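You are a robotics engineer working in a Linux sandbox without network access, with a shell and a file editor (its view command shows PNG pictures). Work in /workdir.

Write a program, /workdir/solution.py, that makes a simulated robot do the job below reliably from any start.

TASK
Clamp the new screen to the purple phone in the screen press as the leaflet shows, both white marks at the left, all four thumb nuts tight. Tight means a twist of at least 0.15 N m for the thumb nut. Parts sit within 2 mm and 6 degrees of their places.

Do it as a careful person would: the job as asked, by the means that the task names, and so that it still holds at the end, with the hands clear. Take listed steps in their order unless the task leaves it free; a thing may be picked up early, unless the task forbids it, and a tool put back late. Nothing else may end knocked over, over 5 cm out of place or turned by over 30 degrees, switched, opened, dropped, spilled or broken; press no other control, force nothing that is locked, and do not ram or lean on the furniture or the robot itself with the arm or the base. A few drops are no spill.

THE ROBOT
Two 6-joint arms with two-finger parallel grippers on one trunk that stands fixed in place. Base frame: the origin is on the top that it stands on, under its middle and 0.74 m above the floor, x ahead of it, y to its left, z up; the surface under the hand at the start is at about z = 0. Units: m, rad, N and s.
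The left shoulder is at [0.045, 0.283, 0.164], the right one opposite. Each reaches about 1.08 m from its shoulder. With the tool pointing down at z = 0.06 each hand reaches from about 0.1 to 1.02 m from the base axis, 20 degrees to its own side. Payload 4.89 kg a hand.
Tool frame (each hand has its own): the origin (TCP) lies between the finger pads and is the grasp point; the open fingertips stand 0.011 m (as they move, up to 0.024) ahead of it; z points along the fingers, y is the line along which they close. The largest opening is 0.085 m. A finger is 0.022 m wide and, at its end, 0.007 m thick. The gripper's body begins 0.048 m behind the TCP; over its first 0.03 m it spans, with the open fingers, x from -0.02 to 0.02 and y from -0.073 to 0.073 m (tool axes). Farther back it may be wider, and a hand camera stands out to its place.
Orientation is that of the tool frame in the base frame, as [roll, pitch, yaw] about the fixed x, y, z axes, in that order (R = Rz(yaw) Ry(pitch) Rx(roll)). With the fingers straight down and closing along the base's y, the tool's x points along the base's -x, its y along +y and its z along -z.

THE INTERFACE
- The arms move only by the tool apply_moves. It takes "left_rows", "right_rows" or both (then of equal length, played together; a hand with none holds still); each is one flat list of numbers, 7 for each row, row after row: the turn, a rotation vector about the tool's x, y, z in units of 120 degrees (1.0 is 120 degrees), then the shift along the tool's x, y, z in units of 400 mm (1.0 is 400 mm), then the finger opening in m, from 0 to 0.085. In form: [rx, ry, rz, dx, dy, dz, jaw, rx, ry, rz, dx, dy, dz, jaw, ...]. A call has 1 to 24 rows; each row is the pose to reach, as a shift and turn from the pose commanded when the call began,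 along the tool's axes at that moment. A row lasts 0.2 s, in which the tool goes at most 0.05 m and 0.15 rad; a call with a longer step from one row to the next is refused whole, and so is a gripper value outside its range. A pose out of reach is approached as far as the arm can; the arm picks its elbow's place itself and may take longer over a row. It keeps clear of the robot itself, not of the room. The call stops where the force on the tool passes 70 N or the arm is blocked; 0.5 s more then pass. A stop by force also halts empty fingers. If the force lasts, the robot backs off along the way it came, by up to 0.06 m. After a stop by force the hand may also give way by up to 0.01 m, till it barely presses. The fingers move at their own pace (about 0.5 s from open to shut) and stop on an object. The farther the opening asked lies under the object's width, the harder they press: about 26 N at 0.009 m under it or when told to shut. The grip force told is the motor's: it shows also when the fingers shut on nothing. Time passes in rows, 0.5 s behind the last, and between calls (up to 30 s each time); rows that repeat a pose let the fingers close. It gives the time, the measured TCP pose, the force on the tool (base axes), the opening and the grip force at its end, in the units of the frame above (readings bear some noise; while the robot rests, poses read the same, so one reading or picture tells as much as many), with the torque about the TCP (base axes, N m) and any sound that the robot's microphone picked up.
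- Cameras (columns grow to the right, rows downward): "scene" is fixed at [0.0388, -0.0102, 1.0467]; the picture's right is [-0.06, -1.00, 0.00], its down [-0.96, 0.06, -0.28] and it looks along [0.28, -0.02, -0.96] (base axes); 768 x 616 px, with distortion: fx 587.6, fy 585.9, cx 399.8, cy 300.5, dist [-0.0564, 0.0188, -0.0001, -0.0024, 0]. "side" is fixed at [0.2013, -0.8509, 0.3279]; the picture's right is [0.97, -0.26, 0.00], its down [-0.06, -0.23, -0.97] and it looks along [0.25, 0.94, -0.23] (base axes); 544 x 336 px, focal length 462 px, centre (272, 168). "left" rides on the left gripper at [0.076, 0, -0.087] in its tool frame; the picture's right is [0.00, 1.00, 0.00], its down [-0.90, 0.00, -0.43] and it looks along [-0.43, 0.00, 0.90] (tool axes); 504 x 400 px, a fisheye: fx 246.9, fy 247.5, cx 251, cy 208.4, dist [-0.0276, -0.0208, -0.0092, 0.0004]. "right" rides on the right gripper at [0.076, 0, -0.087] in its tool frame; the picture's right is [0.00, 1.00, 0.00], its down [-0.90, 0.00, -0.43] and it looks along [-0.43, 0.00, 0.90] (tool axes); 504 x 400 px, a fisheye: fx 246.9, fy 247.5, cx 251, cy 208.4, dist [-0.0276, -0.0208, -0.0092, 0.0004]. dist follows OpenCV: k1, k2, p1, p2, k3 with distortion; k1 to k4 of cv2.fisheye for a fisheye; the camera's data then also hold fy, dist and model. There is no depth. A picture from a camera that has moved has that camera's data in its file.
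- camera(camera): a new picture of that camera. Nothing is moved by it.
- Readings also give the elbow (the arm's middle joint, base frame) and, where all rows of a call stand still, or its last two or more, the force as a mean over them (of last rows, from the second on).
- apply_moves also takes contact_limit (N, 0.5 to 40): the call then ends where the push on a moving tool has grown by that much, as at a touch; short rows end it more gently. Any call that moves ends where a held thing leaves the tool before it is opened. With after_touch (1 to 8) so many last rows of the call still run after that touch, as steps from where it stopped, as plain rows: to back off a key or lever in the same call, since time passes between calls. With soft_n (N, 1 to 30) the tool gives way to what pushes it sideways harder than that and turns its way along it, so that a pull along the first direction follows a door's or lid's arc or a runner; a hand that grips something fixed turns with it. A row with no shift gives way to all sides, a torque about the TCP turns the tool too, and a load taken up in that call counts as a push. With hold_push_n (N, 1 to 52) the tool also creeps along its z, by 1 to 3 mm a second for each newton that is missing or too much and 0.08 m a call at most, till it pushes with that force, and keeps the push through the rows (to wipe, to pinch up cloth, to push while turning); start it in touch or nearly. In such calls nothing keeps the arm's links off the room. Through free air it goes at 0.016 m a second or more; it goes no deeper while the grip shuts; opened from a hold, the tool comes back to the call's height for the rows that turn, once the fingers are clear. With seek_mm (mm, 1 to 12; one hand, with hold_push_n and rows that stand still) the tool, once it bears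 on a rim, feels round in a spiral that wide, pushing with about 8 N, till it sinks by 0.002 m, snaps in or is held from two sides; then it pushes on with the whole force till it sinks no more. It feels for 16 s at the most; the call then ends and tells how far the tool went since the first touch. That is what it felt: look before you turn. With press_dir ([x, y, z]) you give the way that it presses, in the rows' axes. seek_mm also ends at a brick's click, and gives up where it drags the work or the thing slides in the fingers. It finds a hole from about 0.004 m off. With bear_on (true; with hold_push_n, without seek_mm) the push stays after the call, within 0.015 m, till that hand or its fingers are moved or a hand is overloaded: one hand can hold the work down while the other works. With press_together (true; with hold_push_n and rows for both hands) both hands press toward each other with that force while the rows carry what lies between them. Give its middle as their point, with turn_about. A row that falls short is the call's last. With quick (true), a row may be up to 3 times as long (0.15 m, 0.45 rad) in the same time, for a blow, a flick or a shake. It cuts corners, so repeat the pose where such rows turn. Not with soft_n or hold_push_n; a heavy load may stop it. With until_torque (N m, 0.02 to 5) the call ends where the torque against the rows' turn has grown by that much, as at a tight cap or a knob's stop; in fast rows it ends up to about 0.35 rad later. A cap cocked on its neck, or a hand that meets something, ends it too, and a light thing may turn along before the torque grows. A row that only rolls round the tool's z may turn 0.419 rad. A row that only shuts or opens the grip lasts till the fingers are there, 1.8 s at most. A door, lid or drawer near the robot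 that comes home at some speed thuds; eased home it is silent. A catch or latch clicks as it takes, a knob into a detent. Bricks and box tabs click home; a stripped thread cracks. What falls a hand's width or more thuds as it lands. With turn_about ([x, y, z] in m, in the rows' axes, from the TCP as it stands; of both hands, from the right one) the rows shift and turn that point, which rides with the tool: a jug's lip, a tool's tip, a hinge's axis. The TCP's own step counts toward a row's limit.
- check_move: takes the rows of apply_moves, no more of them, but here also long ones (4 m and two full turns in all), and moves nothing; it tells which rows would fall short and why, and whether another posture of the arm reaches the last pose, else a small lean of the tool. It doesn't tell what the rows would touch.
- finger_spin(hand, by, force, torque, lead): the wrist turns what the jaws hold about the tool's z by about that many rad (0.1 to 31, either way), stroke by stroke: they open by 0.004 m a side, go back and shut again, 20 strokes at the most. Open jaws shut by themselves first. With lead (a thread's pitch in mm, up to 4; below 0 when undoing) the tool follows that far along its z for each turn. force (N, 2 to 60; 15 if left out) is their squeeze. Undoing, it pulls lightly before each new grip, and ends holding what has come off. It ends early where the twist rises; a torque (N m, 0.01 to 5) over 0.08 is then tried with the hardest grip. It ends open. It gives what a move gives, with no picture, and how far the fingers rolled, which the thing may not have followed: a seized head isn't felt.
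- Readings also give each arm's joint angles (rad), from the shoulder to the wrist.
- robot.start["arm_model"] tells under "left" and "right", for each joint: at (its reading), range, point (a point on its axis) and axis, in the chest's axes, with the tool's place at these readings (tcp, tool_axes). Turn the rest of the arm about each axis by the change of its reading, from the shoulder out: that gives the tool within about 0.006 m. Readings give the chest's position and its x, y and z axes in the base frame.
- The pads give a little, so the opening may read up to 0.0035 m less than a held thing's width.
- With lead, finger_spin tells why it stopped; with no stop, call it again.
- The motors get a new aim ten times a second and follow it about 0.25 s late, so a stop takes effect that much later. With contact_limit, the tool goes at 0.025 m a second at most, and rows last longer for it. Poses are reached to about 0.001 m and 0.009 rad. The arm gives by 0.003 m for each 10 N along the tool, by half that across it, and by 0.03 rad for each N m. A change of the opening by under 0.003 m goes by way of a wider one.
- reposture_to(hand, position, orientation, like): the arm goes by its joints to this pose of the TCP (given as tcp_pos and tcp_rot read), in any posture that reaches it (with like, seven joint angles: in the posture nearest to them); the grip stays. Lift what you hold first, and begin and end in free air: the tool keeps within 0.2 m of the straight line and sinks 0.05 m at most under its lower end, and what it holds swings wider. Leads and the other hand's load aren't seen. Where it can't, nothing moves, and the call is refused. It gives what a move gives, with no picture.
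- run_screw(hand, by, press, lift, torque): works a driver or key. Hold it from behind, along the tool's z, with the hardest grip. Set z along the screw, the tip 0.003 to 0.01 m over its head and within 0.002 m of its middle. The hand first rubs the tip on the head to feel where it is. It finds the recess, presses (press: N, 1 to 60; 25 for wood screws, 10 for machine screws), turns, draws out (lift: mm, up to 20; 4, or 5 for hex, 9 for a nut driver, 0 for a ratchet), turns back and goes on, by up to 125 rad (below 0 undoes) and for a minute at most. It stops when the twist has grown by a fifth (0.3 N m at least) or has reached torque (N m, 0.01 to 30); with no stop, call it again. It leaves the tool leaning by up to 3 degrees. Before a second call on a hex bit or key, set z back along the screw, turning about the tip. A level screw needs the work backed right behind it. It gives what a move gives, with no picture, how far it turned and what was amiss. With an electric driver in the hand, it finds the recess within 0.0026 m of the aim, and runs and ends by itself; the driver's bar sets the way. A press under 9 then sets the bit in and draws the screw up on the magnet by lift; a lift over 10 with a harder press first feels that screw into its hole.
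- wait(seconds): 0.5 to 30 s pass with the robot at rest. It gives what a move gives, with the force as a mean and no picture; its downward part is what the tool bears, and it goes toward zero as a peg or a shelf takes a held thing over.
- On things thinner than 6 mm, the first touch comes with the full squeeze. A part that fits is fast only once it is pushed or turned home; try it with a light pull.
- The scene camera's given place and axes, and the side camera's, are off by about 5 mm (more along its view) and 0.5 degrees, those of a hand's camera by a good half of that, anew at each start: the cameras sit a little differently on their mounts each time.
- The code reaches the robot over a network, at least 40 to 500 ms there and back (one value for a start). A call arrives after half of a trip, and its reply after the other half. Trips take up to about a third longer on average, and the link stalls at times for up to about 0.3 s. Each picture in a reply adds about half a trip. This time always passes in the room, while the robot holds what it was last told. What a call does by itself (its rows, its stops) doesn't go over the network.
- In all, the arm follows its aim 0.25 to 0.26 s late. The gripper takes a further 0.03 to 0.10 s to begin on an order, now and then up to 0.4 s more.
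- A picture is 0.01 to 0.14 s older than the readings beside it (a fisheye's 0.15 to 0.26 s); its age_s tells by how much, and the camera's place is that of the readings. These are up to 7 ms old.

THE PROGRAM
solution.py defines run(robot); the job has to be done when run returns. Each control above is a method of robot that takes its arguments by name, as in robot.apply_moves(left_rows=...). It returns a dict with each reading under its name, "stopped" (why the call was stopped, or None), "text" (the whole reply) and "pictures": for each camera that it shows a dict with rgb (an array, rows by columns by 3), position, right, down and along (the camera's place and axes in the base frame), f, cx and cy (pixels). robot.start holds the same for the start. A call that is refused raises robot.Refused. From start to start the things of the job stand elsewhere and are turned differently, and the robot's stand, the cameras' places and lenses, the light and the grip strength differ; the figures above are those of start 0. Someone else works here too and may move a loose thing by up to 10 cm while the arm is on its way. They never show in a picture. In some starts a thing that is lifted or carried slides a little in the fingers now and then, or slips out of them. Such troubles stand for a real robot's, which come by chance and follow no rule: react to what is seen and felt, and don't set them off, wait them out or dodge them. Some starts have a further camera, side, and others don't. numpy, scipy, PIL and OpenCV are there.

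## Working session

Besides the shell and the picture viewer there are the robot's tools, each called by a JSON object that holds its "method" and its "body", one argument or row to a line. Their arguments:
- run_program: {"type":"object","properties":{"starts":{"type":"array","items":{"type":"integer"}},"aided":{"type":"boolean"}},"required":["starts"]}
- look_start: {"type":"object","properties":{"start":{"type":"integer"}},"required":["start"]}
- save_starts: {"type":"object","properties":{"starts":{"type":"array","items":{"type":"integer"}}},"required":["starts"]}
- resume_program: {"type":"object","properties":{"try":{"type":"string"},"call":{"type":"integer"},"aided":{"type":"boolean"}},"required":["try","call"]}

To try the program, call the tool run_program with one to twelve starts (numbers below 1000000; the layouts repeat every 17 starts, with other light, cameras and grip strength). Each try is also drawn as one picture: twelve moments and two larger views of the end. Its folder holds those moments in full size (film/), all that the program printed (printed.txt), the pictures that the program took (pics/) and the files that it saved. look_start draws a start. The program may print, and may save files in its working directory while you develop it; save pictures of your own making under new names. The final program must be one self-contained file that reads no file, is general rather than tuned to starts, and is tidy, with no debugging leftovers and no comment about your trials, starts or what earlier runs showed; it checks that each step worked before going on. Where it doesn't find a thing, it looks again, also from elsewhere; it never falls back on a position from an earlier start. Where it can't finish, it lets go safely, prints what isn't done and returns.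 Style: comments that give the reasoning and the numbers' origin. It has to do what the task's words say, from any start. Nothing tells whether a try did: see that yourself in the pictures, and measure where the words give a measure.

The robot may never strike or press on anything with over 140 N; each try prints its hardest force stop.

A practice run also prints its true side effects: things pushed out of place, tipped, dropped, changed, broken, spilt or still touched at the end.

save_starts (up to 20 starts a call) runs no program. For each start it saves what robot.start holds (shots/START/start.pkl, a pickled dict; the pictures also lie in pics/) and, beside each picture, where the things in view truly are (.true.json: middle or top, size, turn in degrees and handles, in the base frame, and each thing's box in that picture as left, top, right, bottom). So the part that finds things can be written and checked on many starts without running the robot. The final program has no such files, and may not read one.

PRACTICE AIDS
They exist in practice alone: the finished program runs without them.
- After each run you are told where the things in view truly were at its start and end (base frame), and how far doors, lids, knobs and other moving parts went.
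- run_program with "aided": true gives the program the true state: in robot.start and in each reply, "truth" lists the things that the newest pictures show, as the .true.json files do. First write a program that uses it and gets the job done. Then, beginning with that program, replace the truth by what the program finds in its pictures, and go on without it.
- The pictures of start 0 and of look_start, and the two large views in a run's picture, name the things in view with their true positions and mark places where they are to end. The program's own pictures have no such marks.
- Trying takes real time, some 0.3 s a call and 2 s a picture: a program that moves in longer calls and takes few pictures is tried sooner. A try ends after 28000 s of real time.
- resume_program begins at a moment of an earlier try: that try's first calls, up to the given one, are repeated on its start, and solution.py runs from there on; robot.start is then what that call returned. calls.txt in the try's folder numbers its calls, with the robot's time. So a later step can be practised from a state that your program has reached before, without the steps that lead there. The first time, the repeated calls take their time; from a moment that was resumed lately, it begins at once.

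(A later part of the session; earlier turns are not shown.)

```bash
cd /workdir && cat src/20_vision.py
```

```text
# --------------------------------------------------------------------------------------
# Pictures
# --------------------------------------------------------------------------------------
def ramp(value, low, high):
    return np.clip((value - low) / (high - low), 0, 1)


def corners(*values):
    """Every combination of the values given for each coordinate."""
    return np.array(list(itertools.product(*values)), float)


BALL_SKIN = corners(*[(-1, 0, 1)] * 3)
BALL_SKIN = 1.1 * BALL_SKIN / np.maximum(np.linalg.norm(BALL_SKIN, axis=1, keepdims=True), 1)


def finger_solids(opening):
    """Convex pieces, in the tool frame, that cover the gripper as its own camera sees it."""
    tip, half = tip_reach(opening), opening / 2
    pad = corners((-0.012, 0.012), (half - 0.0015, half + 0.009), (tip + 0.0015, tip - 0.040))
    outer = np.vstack([corners((-0.015, 0.015), (half + 0.002, half + 0.020), [tip - 0.026]),
                       corners((-0.020, 0.020), (half, half + 0.034), [tip - 0.046]),
                       corners((-0.020, 0.020), (0.030, 0.072), [-0.085])])
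    inner = np.vstack([corners((-0.021, 0.021), (half + 0.001, half + 0.016), [tip - 0.040]),
                       corners((-0.021, 0.021), (0.002, 0.025), [-0.080])])
    pieces = [piece * [1, side, 1] for piece in (pad, outer, inner) for side in (1, -1)]
    return pieces + [corners((-0.02, 0.034), (-0.04, 0.04), (-0.064, -0.09))]


class View:
    """A picture with its camera. A hand's camera is placed by the tool's pose and the arm's
    mount, so the view gains from a later calibration of that mount."""

    def __init__(self, picture, arm=None, tool=None):
        self.lens, self.arm, self.tool = picture, arm, tool
        self.rgb = np.asarray(picture['rgb'], np.float32)
        self.smooth = cv2.GaussianBlur(self.rgb, (0, 0), 0.7)
        self.given = Pose(picture['position'], np.array([picture[k] for k in ('right', 'down', 'along')]).T)
        self.hidden = np.zeros(self.rgb.shape[:2], np.uint8)
        if picture.get('model') == 'fisheye':
            # The picture is a disc; its black corners are the dark areas that reach the frame's.
            _, labels = cv2.connectedComponents((self.smooth.max(2) < 14).astype(np.uint8))
            rim = np.isin(labels, [k for k in labels[[0, 0, -1, -1], [0, -1, 0, -1]] if k])
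            rows, columns = np.indices(rim.shape)
            rim &= np.hypot(columns - picture['cx'], rows - picture['cy']) > 0.45 * rim.shape[1]
            self.hidden = cv2.dilate(rim.astype(np.uint8), np.ones((9, 9), np.uint8))
        self.tone = None

    @property
    def pose(self):
        return self.tool @ self.arm.mount if self.arm else self.given

    def pixels(self, local):
        """Pixels of points given in the camera's frame; far outside where out of sight."""
        lens = self.lens
        x, y, z = np.moveaxis(local, -1, 0)
        k = lens.get('dist', np.zeros(5))
        if lens.get('model') == 'fisheye':
            radius = np.hypot(x, y) + 1e-12
            angle = np.arctan2(radius, z)
            bent = angle * np.polyval([k[3], k[2], k[1], k[0], 1], np.minimum(angle, 1.25) ** 2)
            u, v = x * bent / radius, y * bent / radius
        else:
            x, y = x / np.maximum(z, 0.01), y / np.maximum(z, 0.01)
            square = np.minimum(x * x + y * y, 2.5)
            gain = np.polyval([k[4], k[1], k[0], 1], square)
            u = x * gain + np.clip(2 * k[2] * x * y + k[3] * (square + 2 * x * x), -0.1, 0.1)
            v = y * gain + np.clip(k[2] * (square + 2 * y * y) + 2 * k[3] * x * y, -0.1, 0.1)
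        return np.stack([lens['f'] * u + lens['cx'], lens.get('fy', lens['f']) * v + lens['cy']], -1)

    def project(self, points):
        return self.pixels(self.pose.into(points))

    def grain(self, point):
        """Metres that a pixel covers on the bench near this point."""
        spots = self.project(point + 0.001 * np.array([[0, 0, 0], [1, 0, 0], [0, 1, 0]]))
        return 0.001 / np.sqrt(abs(np.linalg.det(spots[1:] - spots[0])) + 1e-9)

    def lowered(self, pose, foot, height):
        """Where a part seen at `pose` is if its underside is really at the height `foot`."""
        eye = self.pose.p - UP * height
        return Pose(eye + (pose.p - eye) * (foot - eye[2]) / (pose.p[2] - eye[2]), pose.R)

    def shows(self, pixels, hidden=None):
        hidden = self.hidden if hidden is None else hidden
        limit = np.array(hidden.shape[::-1]) - 2
        safe = np.clip(pixels, 1, limit)
        spot = np.rint(safe).astype(int)
        return np.all(safe == pixels, -1) & (hidden[spot[..., 1], spot[..., 0]] == 0)

    def masked(self, solids, hidden=None):
        """The mask of hidden pixels with those behind these convex solids added."""
        hidden = (self.hidden if hidden is None else hidden).copy()
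        for solid in solids:
            local = self.pose.into(solid)
            if local[:, 2].max() > 0.02:
                if len(solid) < 20:                 # long edges bend in a fisheye
                    local = np.linspace(local[:, None], local[None], 5).reshape(-1, 3)
                outline = np.clip(self.pixels(local), -4000, 4000).astype(np.int32)
                cv2.fillConvexPoly(hidden, cv2.convexHull(outline), 1)
        return hidden

    def balance(self, beige=None):
        """Express colours as log ratios (red/green, blue/green, green) against the bench's
        beige, which takes out each camera's exposure and colour cast. Gives that beige; the
        one passed in serves where too little of the bench shows."""
        log = np.log(self.smooth + 8)
        tone = np.dstack([log[..., 0] - log[..., 1], log[..., 2] - log[..., 1], log[..., 1]])
        below = self.pose.p[:2] if self.arm else (0.3, 0.1)
        span = np.linspace(-0.3, 0.3, 70)
        spots = self.project(corners(np.clip(below[0] + span, 0.05, 0.5), below[1] + span, [0]))
        spots = np.rint(spots[self.shows(spots)]).astype(int)
        sample = tone[spots[:, 1], spots[:, 0]]
        warmth = sample[:, 0] - sample[:, 1]
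        sample = sample[(warmth > 0.08) & (warmth < 0.55) & (sample[:, 0] < 0.25)]
        if len(sample) > 50:
            beige = np.median(sample, 0)
        self.tone = tone - np.float32(np.median(tone, (0, 1)) if beige is None else beige)
        return beige

    def sample(self, points, hidden=None):
        """Colours at points (rows, columns, 3), and where they are in sight."""
        spots = self.project(points).astype(np.float32)
        seen = self.shows(spots, hidden)
        spots = np.clip(spots, -1, 5000)
        return cv2.remap(self.tone, spots[..., 0], spots[..., 1], cv2.INTER_LINEAR), seen

    def patch(self, frame, x, y, z):
        """Colours in sight on a rectangle given in a frame by its ranges of x and y."""
        tone, seen = self.sample(frame.out(corners(np.linspace(*x, 9), np.linspace(*y, 9), [z]))[None])
        return tone[seen]


def colour_maps(tone):
    """How far each colour is that of a part. Against the bench, (red/green, blue/green) is
    (0.7, 0.1) on a bar, (0.53, -0.39) on the pad, (0.13, -0.9) on a buffer, (-0.29, 0.38) on
    a mat and (-0.06, 0.16) on anything grey, however bright."""
    a, b, light = np.moveaxis(tone, -1, 0)
    blue = ramp(b - a, 0.42, 0.55) * ramp(light, -1.2, -0.9)
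    dark = ramp(-light, 0.45, 0.85) * ramp(-a, -0.25, -0.12) * ramp(b, -0.25, -0.1) * (1 - blue)
    grey = np.maximum(ramp(b - a, 0.07, 0.15) * (1 - blue), dark)
    return {'red': ramp(a, 0.17, 0.33) * ramp(b, -0.22, -0.1), 'blue': blue, 'dark': dark, 'grey': grey,
            'orange': ramp(a, 0.25, 0.4) * ramp(-b, 0.1, 0.22),
            'yellow': ramp(-b, 0.15, 0.35) * ramp(-a, -0.4, -0.28),
            'dull': grey * ramp(-light, 0.05, 0.35)}


# --------------------------------------------------------------------------------------
# Finding parts: their shapes are matched to colour maps of the bench as seen from above
# --------------------------------------------------------------------------------------
def outside(x, y, kind):
    """Distance from a part's outline on the plan, negative within it."""
    length, width, _ = SIZE[kind]
    radius = width / 2 if kind in RINGS + ('bar',) else 0.006
    dx, dy = np.abs(x) - length / 2 + radius, np.abs(y) - width / 2 + radius
    return np.hypot(np.maximum(dx, 0), np.maximum(dy, 0)) + np.minimum(np.maximum(dx, dy), 0) - radius


def pattern(kind, x, y):
    """Regions (colour, weight, where) whose weighted mean colours add up to 1 on the part."""
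    if kind == 'mats':
        edge = outside(x, np.abs(y) - MAT_OFFSET, 'mat')
        return [('blue', 1, (edge < -0.001) & (edge > -0.009)), ('blue', -1, (edge > 0.002) & (edge < 0.012))]
    edge = outside(x, y, kind)
    if kind == 'press':
        nest = np.maximum(np.abs(x) - NEST_OUTER[0], np.abs(y) - NEST_OUTER[1])
        walls = (nest < 0) & (nest > -0.009) & (np.abs(x) > NEST_ARM_END)
        return [('dark', 0.7, walls), ('dark', -0.5, (edge < -0.003) & (nest > 0.005)),
                ('grey', 0.3, (edge < -0.003) & (nest > 0.003)), ('grey', -0.3, (edge > 0.008) & (edge < 0.016))]
    colour = {'pad': 'orange', 'bar': 'red', 'buffer': 'yellow', 'nut': 'dull'}.get(kind, 'grey')
    if kind in RINGS:
        return [(colour, 1, (edge < -0.0005) & (np.hypot(x, y) > 0.004)),
                (colour, -1.5, (edge > 0.005) & (edge < 0.011))]
    return [(colour, 0.5, edge < -0.002), (colour, 0.5, (edge < -0.001) & (edge > -0.007)),
            (colour, -1, (edge > 0.002) & (edge < 0.009))]


def match(view, kind, xs, ys, foot, hidden=None, least=0.5):
    """(score, pose) of the places within the ranges xs, ys where a part that stands at the
    height `foot` fits the view, best first. A half-hidden one scores less."""
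    fine = xs[1] - xs[0] < 0.4
    step = (0.001 if fine else 0.002) if kind in RINGS else 0.003 if fine or kind == 'bar' else 0.004
    half = {'mats': 0.34, 'press': 0.125}.get(kind) or np.hypot(*SIZE[kind][:2]) / 2 + 0.012
    height = {'mats': 0.002, 'press': 0.023}.get(kind) or SIZE[kind][2] * 0.8
    gx, gy = np.arange(xs[0] - half, xs[1] + half, step), np.arange(ys[0] - half, ys[1] + half, step)
    grid = np.stack(np.meshgrid(gx, gy, [foot + height], indexing='ij'), -1)[:, :, 0]
    tone, seen = view.sample(grid, hidden)
    seen = seen.astype(np.float32)
    maps = colour_maps(tone)
    offsets = np.arange(-round(half / step), round(half / step) + 1) * step
    u, v = np.meshgrid(offsets, offsets, indexing='ij')
    yaws = {'mats': np.radians(np.arange(-9, 10, 3)), 'buffer': [0.0], 'nut': [0.0]}.get(
        kind, np.radians(np.arange(0, 180, 6 if fine else 7.5)))
    best, best_yaw = np.zeros_like(seen), np.zeros_like(seen)
    for yaw in yaws:
        score, sight = 0, 1
        for colour, weight, where in pattern(kind, u * np.cos(yaw) + v * np.sin(yaw),
                                             v * np.cos(yaw) - u * np.sin(yaw)):
            kernel = (where / where.sum()).astype(np.float32)
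            share, total = [cv2.filter2D(layer, -1, kernel, borderType=cv2.BORDER_CONSTANT)
                            for layer in (seen, maps[colour] * seen)]
            score = score + weight * total / np.maximum(share, 0.1)
            sight = np.minimum(sight, share)
        score = score * (0.5 + 0.5 * sight) * (sight > 0.3)
        best_yaw[score > best] = yaw
        best = np.maximum(best, score)
    best[(gx < xs[0]) | (gx > xs[1])] = 0
    best[:, (gy < ys[0]) | (gy > ys[1])] = 0
    found = []
    while best.max() > least and len(found) < 12:
        i, j = np.unravel_index(best.argmax(), best.shape)
        pose = Pose.flat(gx[i], gy[j], foot, best_yaw[i, j])
        found.append((float(best[i, j]), pose))
        if kind == 'mats':
            break
        local = pose.into(grid)
        best[outside(local[..., 0], local[..., 1], kind) < 0.4 * SIZE[kind][1]] = 0
    return found


def mark_contrast(view, pose, kind):
    """How much brighter than its surroundings the white mark is, taken at -x, for the pose
    as it is and turned end for end."""
    contrasts = []
    for frame in (pose, pose @ Pose.flat(0, 0, 0, np.pi)):
        top = SIZE[kind][2]
        mark = view.patch(frame, (-0.060, -0.053), (-0.006, 0.006), top)
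        beside = view.patch(frame, (-0.049, -0.042), (-0.012, 0.012), top)
        enough = min(len(mark), len(beside)) > 20
        contrasts.append(np.percentile(mark[:, 2], 70) - np.median(beside[:, 2]) if enough else 0.0)
    return contrasts


def tell_slab(view, pose):
    """Which of the three grey slabs this is, and its pose with any white mark at -x. The
    phone has an orange plug opposite its mark; the screen is black unless it glares."""
    turned = pose @ Pose.flat(0, 0, 0, np.pi)
    plugs = [view.patch(frame, (0.044, 0.055), (-0.007, 0.007), 0.006) for frame in (pose, turned)]
    warmth = [np.percentile(p[:, 0] - p[:, 1], 70) if len(p) > 20 else 0.0 for p in plugs]
    if max(warmth) > 0.2:
        return 'phone', pose if warmth[0] > warmth[1] else turned
    marks = mark_contrast(view, pose, 'screen')
    middle = view.patch(pose, (-0.028, 0.028), (-0.015, 0.015), 0.004)
    flanks = np.vstack([view.patch(frame, (0.039, 0.050), (-0.02, 0.02), 0.004) for frame in (pose, turned)])
    if min(len(middle), len(flanks)) < 20:
        return 'plate', pose
    middle, flanks = np.median(middle[:, 2]), np.median(flanks[:, 2])
    if flanks > -0.6 and flanks - middle > 0.5 and max(marks) < 0.6:
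        return 'phone', pose if marks[0] > marks[1] else turned
    if max(marks) > 0.4 or min(middle, flanks) < -0.9:
        return 'screen', pose if marks[0] > marks[1] else turned
    return 'plate', pose


def label_contrast(view, press):
    """Print on the press's edge at -y less that on its edge at +y: the lettering makes the
    brightness along its line vary where bare metal's doesn't."""
    busy = []
    for side in (-1, 1):
        line = press.out(corners(np.linspace(-0.022, 0.022, 60), side * np.array([0.054, 0.055, 0.056]), [0.014]))
        beside = line + press.R[:, 1] * side * -0.006
        (on, seen), (off, seen_too) = view.sample(line[None]), view.sample(beside[None])
        if (seen & seen_too).mean() < 0.7:
            return 0.0
        busy.append(np.median((off - on)[seen & seen_too][:, 2]))
    return busy[0] - busy[1]


def find_leaflet(views, bench):
    """The leaflet's foot: the pose at which the sheet's lower and side edges best divide pale
    paper from the bench. It stands somewhere behind the mats."""
    slope = np.array([LEAFLET_DEPTH, 0, LEAFLET_TOP]) / np.hypot(LEAFLET_DEPTH, LEAFLET_TOP)
    along = np.outer(np.linspace(-0.19, 0.19, 16), [0, 1, 0])
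    rise = np.outer(np.linspace(0.02, 0.12, 5), slope)
    paper = np.vstack([along + 0.014 * slope] + [rise + [0, s * (LEAFLET_HALF - 0.007), 0] for s in (1, -1)])
    bare = np.vstack([along - [0.010, 0, 0]] + [rise + [0, s * (LEAFLET_HALF + 0.007), 0] for s in (1, -1)])
    best = np.array([bench.p[0] + 0.2, bench.p[1], 0.0])
    for spans, counts in (((0.09, 0.15, 0.35), (19, 31, 15)), ((0.012, 0.016, 0.05), (9, 9, 9))):
        trials = best + corners(*[np.linspace(-s, s, n) for s, n in zip(spans, counts)])
        cos, sin = np.cos(trials[:, 2:]), np.sin(trials[:, 2:])
        total, count = 0, 0
        for view in views:
            pale, seen = [], True
            for points in (paper, bare):
                x, y, z = points.T
                tone, shown = view.sample(np.stack([trials[:, :1] + cos * x - sin * y,
                                                    trials[:, 1:2] + sin * x + cos * y, z + 0 * cos], -1))
                pale.append(np.clip(tone[..., 1] - tone[..., 0], -0.05, 0.15) + 0.3 * np.clip(tone[..., 2], -0.4, 0.3))
                seen = seen & shown
            total = total + (np.clip(pale[0] - pale[1], -0.1, 0.2) * seen).sum(1)
            count = count + seen.sum(1)
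        score = total / np.maximum(count, 0.7 * np.max(count) + 1)
        best = trials[score.argmax()]
    return Pose.flat(best[0], best[1], 0, best[2]) if score.max() > 0.07 else None


# --------------------------------------------------------------------------------------
# Measuring parts: their edges are fitted to the picture's, to a fraction of a pixel
# --------------------------------------------------------------------------------------
# Mixes of red, green and blue that rise on leaving a region of that colour. ANY takes a
# change of whatever kind, for surfaces that mirror the light.
DARK, BRIGHT, ANY = (0.33, 0.33, 0.33), (-0.33, -0.33, -0.33), (0, 0, 0)
RED, YELLOW, ORANGE = (-0.8, 0.8, 0), (-0.4, -0.4, 0.8), (-0.7, 0, 0.7)


def side(start, end, count):
    """Points and outward normals along a side of an outline that runs anticlockwise."""
    dx, dy = np.subtract(end, start) / np.linalg.norm(np.subtract(end, start))
    return np.c_[np.linspace(start, end, count), np.tile([dy, -dx], (count, 1))]


def rectangle(length, width, trim, spacing, x=0.0):
    a, b = length / 2, width / 2
    long = side((trim - a, -b), (a - trim, -b), max(2, round(length / spacing / 1.5)))
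    short = side((a, trim - b), (a, b - trim), max(2, round(width / spacing)))
    return np.vstack([long, short, -long, -short]) + [x, 0, 0, 0]


def circle(radius, count, x=0.0, span=(0, 2 * np.pi)):
    angles = np.linspace(*span, count, endpoint=False)
    normals = np.c_[np.cos(angles), np.sin(angles)]
    return np.c_[normals * radius + [x, 0], normals]


def edges_of(kind, eye):
    """Rows (x, y, z, normal x, normal y, colour mix) of the edges that show from `eye`, all
    in the part's frame."""
    def edge(outline, top, mix, foot=None):
        # Where a wall faces the camera, its outline against the background is its foot.
        facing = ((eye[:2] - outline[:, :2]) * outline[:, 2:]).sum(1) > 0
        z = np.where(facing, top if foot is None else foot, top)
        return np.c_[outline[:, :2], z, outline[:, 2:], np.tile(mix, (len(z), 1))]

    if kind in ('press', 'filled press'):
        (xi, yi), (xo, yo), end = NEST_INNER, NEST_OUTER, NEST_ARM_END
        half = [side((xo, 0.002), (xo, yo - 0.004), 11), side((xo - 0.004, yo), (end + 0.003, yo), 8),
                side((end, yo - 0.002), (end, yi + 0.004), 2)]
        if kind == 'press':
            half += [side((xi, yi - 0.008), (xi, 0.002), 8), side((end + 0.003, yi), (xi - 0.007, yi), 4)]
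        walls = np.vstack([np.vstack(half) * [sx, sy, sx, sy] for sx in (1, -1) for sy in (1, -1)])
        base = edge(rectangle(0.176, 0.124, 0.012, 0.007), 0.0133, ANY, 0)
        # The walls' upper edges are bevelled by 2 mm.
        return np.vstack([edge(walls, NEST_TOP - 0.002, DARK, 0.014), base[base[:, 2] > 0]])
    length, width, top = SIZE[kind]
    if kind == 'phone':                             # battery, mark and plug are flat prints
        return np.vstack([edge(rectangle(0.0716, 0.0415, 0.003, 0.003, 0.002), top, DARK),
                          edge(rectangle(0.005, 0.018, 0.002, 0.004, -0.056), top, BRIGHT),
                          edge(rectangle(0.012, 0.018, 0.003, 0.004, 0.0495), top, ORANGE)])
    if kind in SLABS:
        rim = edge(rectangle(length, width, 0.008, 0.0035), top - 0.0003, ORANGE if kind == 'pad' else ANY, 0.0003)
        mark = edge(rectangle(0.0045, 0.018, 0.002, 0.003, -0.0572), top, BRIGHT)
        return np.vstack([rim, mark]) if kind == 'screen' else rim
    if kind == 'bar':
        flank, cap = side((-0.036, -0.009), (0.036, -0.009), 16), circle(0.010, 14, 0.046, (-1.6, 1.85))
        return edge(np.vstack([flank, cap, -flank, -cap]), top, RED, 0)
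    if kind == 'buffer':
        return edge(circle(0.009, 48), top, ANY, 0)
    return np.vstack([edge(circle(0.0123, 48), top - 0.0005, DARK, 0.003), edge(circle(0.0033, 16), top, DARK)])


def edge_offsets(view, local, rows, hidden, reach):
    """For edge rows of a part at `local` (its pose in the camera's frame): their pixels, their
    outward directions, how far outward the picture's edges lie (NaN: none), and which show."""
    points, normals = rows[:, :3], np.c_[rows[:, 3:5], np.zeros(len(rows))]
    spots, ahead, beyond = [view.pixels(local.out(points + 0.001 * d)) for d in (0, np.cross(UP, normals), normals)]
    across = (ahead - spots)[:, ::-1] * [1, -1]
    across *= (np.sign(((beyond - spots) * across).sum(1)) / (np.linalg.norm(across, axis=1) + 1e-9))[:, None]
    steps = np.arange(-reach - 1, reach + 1.01, 0.25)
    line = spots[:, None] + steps[:, None] * across[:, None]
    profile = np.stack([map_coordinates(view.smooth[..., c], (line[..., 1], line[..., 0]), order=1, mode='nearest')
                        for c in range(3)], -1)
    change, steps, line = profile[:, 6:] - profile[:, :-6], steps[3:-3], line[:, 3:-3]
    mix = rows[:, None, 5:]
    strength = np.where(mix.any(-1), (change * mix).sum(-1), np.linalg.norm(change, axis=-1) * 0.58)
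    # Only peaks count, and of two the nearer unless the other is much stronger.
    peaks = np.zeros_like(strength)
    middle = strength[:, 1:-1]
    peaks[:, 1:-1] = middle * ((middle >= strength[:, :-2]) & (middle > strength[:, 2:]))
    peaks *= view.shows(line, hidden)
    k = np.clip((peaks * np.exp(-0.8 * (steps / reach) ** 2)).argmax(1), 1, len(steps) - 2)
    n = np.arange(len(k))
    before, at, after = strength[n, k - 1], peaks[n, k], strength[n, k + 1]
    offsets = steps[k] + 0.125 * (before - after) / np.minimum(before - 2 * at + after, -1e-6)
    shown = view.shows(spots, hidden)
    return spots, across, np.where(shown & (at > 5), offsets, np.nan), shown


def fit_edges(kind, views, place, spread, masks=None, reaches=(8, 5, 3, 2, 2)):
    """Robust least squares for numbers x with the prior 0 +- spread, where place(view, x) is
    the part's pose in that view's camera frame. Gives x, the share of the edges in sight that
    agree within a pixel, and the uncertainty of x."""
    spread = np.asarray(spread, float)
    x = np.zeros(len(spread))
    for reach in reaches:
        slopes, misses, in_sight = [], [], 0
        for view, hidden in zip(views, masks or [None] * len(views)):
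            local = place(view, x)
            rows = edges_of(kind, local.inverse().p)
            spots, across, offsets, shown = edge_offsets(view, local, rows, hidden, reach)
            moves = [((view.pixels(place(view, x + d).out(rows[:, :3])) - spots) * across).sum(1) / 1e-5
                     for d in 1e-5 * np.eye(len(x))]
            found = np.isfinite(offsets)
            slopes.append(np.array(moves).T[found])
            misses.append(offsets[found])
            in_sight += shown.sum()
        slopes, misses = np.vstack(slopes), np.concatenate(misses)
        if len(misses) < 8:
            return x, 0.0, spread
        change = np.zeros(len(x))
        for scale in np.geomspace(reach, max(0.5, reach / 5), 6):
            weights = 1 / (1 + ((misses - slopes @ change) / scale) ** 2) ** 2
            normal = (slopes.T * weights) @ slopes + np.diag(spread ** -2)
            change = np.linalg.solve(normal, (slopes.T * weights) @ misses - x / spread ** 2)
        x = x + change
    return x, (np.abs(misses - slopes @ change) < 1).sum() / in_sight, np.sqrt(np.diag(np.linalg.inv(normal)))


LYING = (0.01, 0.01, 1e-5, 1e-5, 1e-5, 0.2)         # free to shift and turn on the plan only


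def measure(view, kind, guess, spread=LYING, hidden=None, reaches=(8, 5, 3, 2, 2)):
    """A part's pose near a guess, the share of its edges that agree, and its uncertainty."""
    if kind in RINGS:                               # a ring's turn about its axis means nothing
        spread = tuple(spread[:5]) + (1e-5,)
    start = view.pose.inverse() @ guess
    x, share, doubt = fit_edges(kind, [view], lambda _, x: start.nudged(x), spread, [hidden], reaches)
    return guess.nudged(x), share, doubt


def calibrate(arm, views, press, kind):
    """Correct the mount of an arm's camera, which is off by some 3 mm and 0.3 degrees, so that
    views from different sides agree on the press. Gives the press's pose and the edges' share."""
    def place(view, x):
        return (view.tool @ arm.mount.nudged(x[6:])).inverse() @ press.nudged(x[:6])

    x, share, _ = fit_edges(kind, views, place, LYING + (0.004,) * 3 + (0.008,) * 3,
                            reaches=(14, 10, 6, 4, 3, 2, 2))
    if share > 0.5:
        arm.mount = arm.mount.nudged(x[6:])
    return press.nudged(x[:6]), share
```

```bash
cd /workdir && cat src/25_bench.py src/30_motion.py
```

```text
# --------------------------------------------------------------------------------------
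# What is known of the bench
# --------------------------------------------------------------------------------------
class Trouble(Exception):
    """A step didn't work; the message says what was seen or felt."""


class Box:
    """A block given by its ranges of x, y and z in a frame."""

    def __init__(self, frame, xs, ys, zs):
        self.corners = frame.out(corners(xs, ys, zs))
        self.middle = Pose(self.corners.mean(0), frame.R)
        self.half = np.ptp([xs, ys, zs], axis=1) / 2
        self.top = self.corners[:, 2].max()

    @staticmethod
    def standing(frame, size):
        return Box(frame, (-size[0] / 2, size[0] / 2), (-size[1] / 2, size[1] / 2), (0, size[2]))

    def distance(self, points):
        over = np.abs(self.middle.into(points)) - self.half
        return np.linalg.norm(np.maximum(over, 0), axis=-1) + np.minimum(over.max(-1), 0)


class Part:
    def __init__(self, kind, pose, score=0.0, grain=np.inf):
        self.kind, self.pose, self.score = kind, pose, score
        self.grain = grain                          # metres a pixel in the view that showed it

    @property
    def box(self):
        return Box.standing(self.pose, SIZE[self.kind])


class Bench:
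    def __init__(self, frame, leaflet):
        self.frame = frame
        self.furniture = [Box(frame, xs, ys, (0, height)) for xs, ys, height in FURNITURE.values()]
        # An unseen leaflet is given all the room behind the mats that it might take.
        half = LEAFLET_HALF if leaflet else 0.31
        sheet = (leaflet or frame.moved([0.18, 0, 0])) @ Pose([0, 0, 0], turn([0, np.arctan2(LEAFLET_DEPTH, LEAFLET_TOP), 0]))
        self.furniture.append(Box(sheet, (0, 0.12), (-half, half), (0, np.hypot(LEAFLET_DEPTH, LEAFLET_TOP))))
        self.mats = [Box.standing(frame.moved([0, y, 0]), SIZE['mat']) for y in (-MAT_OFFSET, MAT_OFFSET)]
        self.mats += [Box.standing(frame.moved([x, y, 0]), RISER)
                      for x in (-RISER_OFFSET, RISER_OFFSET) for y in (-MAT_OFFSET, MAT_OFFSET)]
        self.press = None
        self.loose = []                             # parts, in the base frame
        self.fitted = []                            # parts, in the press's frame

    def missing(self, kind):
        return COUNT[kind] - sum(part.kind == kind for part in self.fitted)

    def seats(self, kind):
        """The free places for a part of this kind, in the press's frame."""
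        spots = STUDS if kind in RINGS else [(x, 0) for x, _ in STUDS[::2]] if kind == 'bar' else [(0, 0)]
        seats = [Pose.flat(x, y, SEAT[kind], np.pi / 2 * (kind == 'bar')) for x, y in spots]
        return [seat for seat in seats if all(part.kind != kind or part.pose.apart(seat) > 0.02 for part in self.fitted)]

    def press_boxes(self):
        if self.press is None:
            return []
        (xo, yo), press = NEST_OUTER, self.press
        return ([Box.standing(press, SIZE['press'])]
                + [Box(press, (s * NEST_ARM_END, s * xo), (-yo, yo), (0, NEST_TOP)) for s in (1, -1)]
                + [Box.standing(press @ Pose.flat(x, y), (0.006, 0.006, STUD_TOP)) for x, y in STUDS]
                + [Part(part.kind, press @ part.pose).box for part in self.fitted])

    def low_things(self, but=None):
        return self.mats + self.press_boxes() + [part.box for part in self.loose if part is not but]

    def ground(self, point):
        """The height that a small part would lie on at this place."""
        under = [box.top for box in self.mats + self.press_boxes() if box.half[:2].min() > 0.02
                 and box.distance(np.r_[point[:2], box.middle.p[2]]) < 0]
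        return max(under, default=0.0)

    def region(self, centre=None, radius=np.inf):
        """Ranges of x and y: the worktop, or its share round a centre."""
        middle = self.frame.p if centre is None else centre
        return [(max(low + origin, at - radius), min(high + origin, at + radius))
                for (low, high), origin, at in zip(WORKTOP, self.frame.p, middle)]

    def clutter_mask(self, view):
        return view.masked([box.corners for box in self.furniture[2:] if box.distance(view.pose.p) > 0.05])

    def spot_press(self, view, centre=None, radius=np.inf, hidden=None):
        """(score, pose) of the press in this view, either way round, or None."""
        found = match(view, 'press', *self.region(centre, radius), 0.0, hidden, least=0.4)
        return found[0] if found else None

    def notice(self, view, centre=None, radius=np.inf):
        """Bring the list of loose parts up to date with a view. Where it shows the bench at
        least about as finely as earlier views did, its word counts."""
        xs, ys = self.region(centre, radius)
        if xs[0] >= xs[1] or ys[0] >= ys[1]:
            return
        hidden = self.clutter_mask(view)
        # The nest's black corners would pass for nuts, and fitted parts for loose ones.
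        without_press = view.masked([box.corners for box in self.press_boxes()[1:]], hidden)
        grey = any(self.missing(kind) for kind in ('phone', 'screen', 'plate'))
        seen = []
        for kind in ['plate'] * grey + [kind for kind in ('pad', 'bar') + RINGS if self.missing(kind)]:
            for score, pose in match(view, kind, xs, ys, RISER[2] * (kind in SLABS), without_press):
                pose = view.lowered(pose, self.ground(pose.p), SIZE[kind][2])
                name, pose = tell_slab(view, pose) if kind == 'plate' else (kind, pose)
                # Bare metal between the nest's corners looks a little like a grey slab.
                doubtful = kind == 'plate' and score < 0.72 and pose.apart(self.press) < 0.07
                if self.missing(name) and not doubtful:
                    seen.append(Part(name, pose, score, view.grain(pose.p)))
        for part in list(self.loose):
            x, y, _ = part.pose.p
            in_sight = view.shows(view.project(part.box.corners), without_press).mean() > 0.8
            renewed = any(new.pose.apart(part.pose) < 0.02 for new in seen)
            if (xs[0] < x < xs[1] and ys[0] < y < ys[1] and (in_sight or renewed)
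                    and view.grain(part.pose.p) < max(1.3 * part.grain, 0.0013)):
                self.loose.remove(part)
        self.loose += [new for new in seen if all(new.pose.apart(old.pose) > 0.02 for old in self.loose)]
        # What is printed on a slab looks a little like a small part.
        slabs = [part for part in self.loose if part.kind in SLABS]
        self.loose = [part for part in self.loose if part.kind in SLABS or part.score > 0.75 or all(
            outside(*slab.pose.into(part.pose.p)[:2], slab.kind) > 0.003 for slab in slabs)]


# --------------------------------------------------------------------------------------
# Moving one arm
# --------------------------------------------------------------------------------------
OPEN = 0.085
CAMERA_AXIS = np.array([-0.43, 0.0, 0.9028])
CAMERA_MOUNT = Pose([0.0762, 0, -0.0867], np.array([[0, 1, 0], np.cross(CAMERA_AXIS, [0, 1, 0]), CAMERA_AXIS]).T)


class Arm:
    def __init__(self, robot, side):
        self.robot, self.side, self.link = robot, side, Linkage(side)
        self.mount, self.calibrated = CAMERA_MOUNT, False
        self.opening = OPEN                         # as last ordered
        self.load = None                            # the held part, in the tool frame
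        self.load_seen = None                       # its pose there as the camera gave it
        self.read(robot.start)

    def read(self, reply):
        position, angles, force, self.gap = [
            reply[f'{self.side}_{name}'] for name in ('tcp_pos', 'tcp_rot', 'wrist_force', 'finger_gap')]
        self.tool = Pose(position, Rotation.from_euler('xyz', angles).as_matrix())
        self.force = np.array(force)
        return reply

    @property
    def config(self):
        return self.link.config(self.tool)

    @property
    def holding(self):
        return self.gap > 0.6 * SIZE[self.load.kind][1]

    def play(self, poses, **options):
        """One row for each pose. Rows count from the measured pose, so each call also takes out
        what the joints' friction left over from the last one. Tells why it stopped, if it did."""
        rows = []
        for pose in poses:
            step = self.tool.inverse() @ pose
            rows += [*turn_of(step.R) / np.radians(120), *step.p / 0.4, self.opening]
        rows = {self.side + '_rows': [float(value) for value in rows]}
        stopped = self.read(self.robot.apply_moves(**rows, **options))['stopped']
        if self.load and not self.holding:
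            raise Trouble(f'the {self.load.kind} slipped out of the fingers')
        return stopped

    def slide(self, goal, stride=0.02, **options):
        """A short way in a straight line."""
        shift, spin = goal.p - self.tool.p, turn_of(self.tool.R.T @ goal.R)
        count = int(min(24, max(np.linalg.norm(shift) / stride, np.linalg.norm(spin) / 0.1) + 1))
        return self.play([Pose(self.tool.p + shift * s, self.tool.R @ turn(spin * s))
                          for s in np.arange(1, count + 1) / count], **options)

    def settle(self, goal, within=0.0007):
        """The joints stick, leaving up to 6 mm after a move; a few corrections leave under 1 mm."""
        for gain in (1.0, 0.8, 0.7, 0.6):
            miss = self.tool.inverse() @ goal
            if max(self.tool.apart(goal), abs((self.tool.p - goal.p)[2])) < within and np.abs(turn_of(miss.R)).max() < 0.01:
                break
            self.slide(self.towards(goal, gain))

    def towards(self, goal, gain=1.0):
        """The aim for a correction. The wrist's joints move in jumps of 0.009 rad, so asking
        for less than half of that would only make them hunt."""
        miss = self.tool.inverse() @ goal
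        spin = turn_of(miss.R)
        return self.tool.nudged(gain * np.r_[miss.p, spin * (np.abs(spin) > 0.006)])

    def set_jaws(self, opening):
        self.opening = opening
        self.play([self.tool] * 2)

    def rest(self):
        """Half a second at rest, which outlasts a picture's age. Gives the mean force."""
        self.read(self.robot.wait(seconds=0.5))
        return self.force


# --------------------------------------------------------------------------------------
# Keeping clear of the room, the trunk and the other arm
# --------------------------------------------------------------------------------------
TRAVEL = 0.115                  # TCP height at which fingers and load clear the finished press
FLOOR = 0.074                   # nothing of the hand or its load dips under this on the way
# The robot refuses poses whose balls come nearer than about this to its own links, its
# other arm and its trunk. The last margin covers the furniture's uncertain place.
OWN_GAP, ARM_GAP, TRUNK_GAP, ROOM_GAP = 0.040, 0.045, 0.012, 0.008
STRIDES = np.array([0.5, 1.0, 1.0, 0.2, 0.2, 0.06])  # what a change of configuration costs


def upright(roll):
    """Waypoints: configurations with the fingers down, to pass through or to wait in."""
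    return corners(np.arange(-1.75, 2.0, 0.35), (0.16, 0.26, 0.38, 0.52), (0.22, 0.34, 0.48, 0.64),
                   [0], [np.pi / 2], [roll])


def carried(opening, load=None):
    """Balls round the hand and what it holds, in the tool frame."""
    if load is None:
        return hand_balls(opening)
    length, width, height = SIZE[load.kind]
    spots = load.pose.out(corners(np.linspace(-0.5, 0.5, 5) * (length - 0.008),
                                  np.array([-0.5, 0.5]) * (width - 0.008), [height / 2]))
    return np.vstack([hand_balls(opening), np.c_[spots, np.full(len(spots), 0.007)]])


class Planner:
    def __init__(self, bench, arms):
        self.bench, self.arms = bench, arms

    def other(self, arm):
        return self.arms[arm is self.arms[0]]

    @staticmethod
    def hand(arm):
        return carried(arm.gap if arm.load else arm.opening, arm.load)

    def body(self, arm):
        centres, radii = arm.link.balls(arm.config, self.hand(arm))
        return centres[0], radii

    def margins(self, arm, configs, hand, both=False):
        """Per configuration, the room left beyond the margins: to the robot itself and to the
        furniture. Unless `both`, the other arm is taken to be out of the way, but for its foot."""
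        configs = np.atleast_2d(configs)
        allowed = np.isfinite(configs).all(1)
        configs = np.nan_to_num(configs)
        centres, radii = arm.link.balls(configs, hand)
        others, other_radii = self.body(self.other(arm))
        count = None if both else Linkage.FOOT
        moving, outer, inner = slice(Linkage.FOOT, None), slice(Linkage.OUTER, None), slice(Linkage.INNER)
        links = slice(Linkage.INNER, -len(hand))
        own = [ball_gap(centres[:, outer], radii[outer], centres[:, inner], radii[inner]) - OWN_GAP,
               ball_gap(centres, radii, others[:count], other_radii[:count]) - ARM_GAP,
               ball_gap(centres, radii, TRUNK[:, :3], TRUNK[:, 3]) - TRUNK_GAP]
        room = [(box.distance(centres[:, moving]) - radii[moving]).min(1) - ROOM_GAP for box in self.bench.furniture]
        room.append((centres[:, links, 2] - radii[links]).min(1) - FLOOR)
        return np.min(own, 0), np.where(allowed & arm.link.in_range(configs), np.min(room, 0), -1.0)

    def slack(self, arm, configs, hand, both=False):
        return np.minimum(*self.margins(arm, configs, hand, both))

    def cost(self, arm, poses, opening, low=(), load=None):
        """How awkward it is to work at these tool poses, the first of them among the `low`
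        things; infinite if it can't be done. The weights make a close shave by 5 mm count as
        much as a lean of a radian or a long way round."""
        configs = np.array([arm.link.config(pose) for pose in poses])
        own, room = self.margins(arm, configs, carried(opening, load))
        # The robot guards against touching itself, so there a near miss is worth a last try.
        if min(room.min(), own.min() + 0.012, own[-1]) < 0:
            return np.inf
        slack, hand = min(own.min(), room.min()), hand_balls(opening)
        balls = poses[0].out(hand[:, :3])
        gap = min([(box.distance(balls) - hand[:, 3]).min() for box in low], default=1.0)
        across = (poses[0].p * arm.link.mirror)[1]              # into the other arm's half
        return (30 * max(0.025 - slack, 0) + 200 * (max(-slack, 0) + max(0.004 - gap, 0))
                + np.arccos(min(-poses[0].R[2, 2], 1)) + 3 * max(across - 0.12, 0)
                + 0.4 * np.linalg.norm((configs[-1] - arm.config) * STRIDES))

    @staticmethod
    def line(arm, start, end):
        """Configurations along a straight line, a row apart: 0.04 m and 0.13 rad at most."""
        count = 1
        while True:
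            configs = np.linspace(start, end, count + 1)
            places, axes = arm.link.frames(configs)[-2:]
            turns = np.arccos(np.clip(((axes[1:] * axes[:-1]).sum((1, 2)) - 1) / 2, -1, 1))
            excess = max(np.linalg.norm(np.diff(places, axis=0), axis=1).max() / 0.04, turns.max() / 0.13)
            if excess <= 1:
                return configs
            count = int(count * excess) + 1

    def passable(self, arm, start, end, hand, both):
        configs = self.line(arm, start, end)
        configs = np.linspace(start, end, 2 * len(configs) - 1)
        slack = self.slack(arm, configs, hand, both)
        places, axes = arm.link.frames(configs)[-2:]
        lowest = (places[:, 2:] + axes[:, 2] @ hand[:, :3].T - hand[:, 3]).min(1)
        # On its way the hand strays by some 8 mm, but a tight start or goal must be left or reached.
        return (slack.min() > min(0.012, slack[0], slack[-1]) - 0.002
                and lowest.min() > min(FLOOR, lowest[0] - 0.002))

    def route(self, arm, goal, both):
        """Configurations to pass on the way to the configuration `goal`, or None. The shortest
        way in hops between waypoints is checked, a blocked hop struck out, and so on."""
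        start, hand = arm.config, self.hand(arm)
        if self.slack(arm, goal, hand, both)[0] < 0:
            return None
        if self.passable(arm, start, goal, hand, both):
            return [start, goal]
        near = corners((-0.2, 0, 0.2), (-0.07, 0, 0.07), (0, 0.08), [0], [0], [0])
        nodes = np.vstack([start + near, goal + near, upright(start[5]), upright(goal[5])])
        nodes = np.vstack([start, goal, nodes[self.slack(arm, nodes, hand, both) > 0.015]])
        lengths = np.linalg.norm((nodes[:, None] - nodes) * STRIDES, axis=-1)
        lengths += 3 * lengths ** 2 + 0.04
        verdicts = {(0, 1): False}

        def clear(i, j):
            if (i, j) not in verdicts:
                verdicts[i, j] = self.passable(arm, nodes[i], nodes[j], hand, both)
            return verdicts[i, j]

        for _ in range(120):
            total, before = dijkstra(lengths, indices=0, return_predecessors=True)
            if np.isinf(total[1]):
                break
            path = [1]
            while path[0]:
                path.insert(0, before[path[0]])
            blocked = next((hop for hop in zip(path, path[1:]) if not clear(*hop)), None)
            if blocked is None:
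                short = [0]
                while short[-1] != 1:
                    short.append(next(j for j in path[::-1] if j != short[-1] and clear(short[-1], j)))
                return nodes[short]
            lengths[blocked] = 0
        return None

    def follow(self, arm, route):
        """Leg by leg, so that the motors' lag cuts no corner."""
        for end in route[1:]:
            while True:
                configs = self.line(arm, arm.config, end)[1:]
                poses = [arm.link.pose(config) for config in configs[:22]]     # under half a turn a call
                stopped = arm.play(poses)
                if stopped or np.linalg.norm(arm.tool.p - poses[-1].p) > 0.02:
                    raise Trouble(f'the {arm.side} arm fell short on its way ({stopped or "out of reach"})')
                if len(configs) <= 22:
                    break

    def refuges(self, arm, centres, radii):
        """Up to four waypoints well away from these balls, best first; none if the arm is so
        already. Its shoulder can't get far, so there a small gap has to do."""
        hand = self.hand(arm)
        spots = upright(arm.config[5])
        spots = np.vstack([arm.config, spots[self.slack(arm, spots, hand) > 0.02]])
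        own, own_radii = arm.link.balls(spots, hand)
        inner, outer = slice(Linkage.FOOT, Linkage.INNER), slice(Linkage.INNER, None)
        near, far = np.array([[ball_gap(balls[None, some], own_radii[some], centres, radii)[0]
                               for some in (inner, outer)] for balls in own]).T
        if near[0] > 0.065 and far[0] > 0.09:
            return []
        merit = (np.minimum(far, 0.22) + 8 * np.minimum(np.minimum(near, far), 0.07)
                 - 0.12 * np.linalg.norm((spots - spots[0]) * STRIDES, axis=1))
        return [spots[k] for k in np.argsort(-merit)[:4] if merit[k] > merit[0] + 0.01]

    def stand_aside(self, arm, centres, radii):
        """Take an arm away from these balls. False if all ways are blocked."""
        spots = self.refuges(arm, centres, radii)
        for spot in spots:
            route = self.route(arm, spot, True)
            if route is not None:
                self.follow(arm, route)
                return True
        return not spots

    def swept(self, arm, route, then=()):
        """The balls of an arm all along a route and at some further tool poses."""
        configs = [np.linspace(a, b, 4)[1:] for a, b in zip(route, route[1:])] + [arm.link.config(p) for p in then]
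        centres, radii = arm.link.balls(np.vstack(configs), self.hand(arm))
        return centres.reshape(-1, 3), np.tile(radii, len(centres))

    def travel(self, arm, pose, then=()):
        """Take an arm to a tool pose, after clearing the other from its way and from the
        poses that it will work at `then`."""
        goal, other = arm.link.config(pose), self.other(arm)
        route = self.route(arm, goal, False)
        if route is not None:
            needed = self.swept(arm, route, then)
            if not self.stand_aside(other, *needed):        # then this arm has to give way first
                self.stand_aside(arm, *self.swept(other, [other.config, self.refuges(other, *needed)[0]]))
                self.stand_aside(other, *needed)
            route = self.route(arm, goal, True)
        if route is None:
            raise Trouble(f'no clear way for the {arm.side} arm')
        self.follow(arm, route)
```

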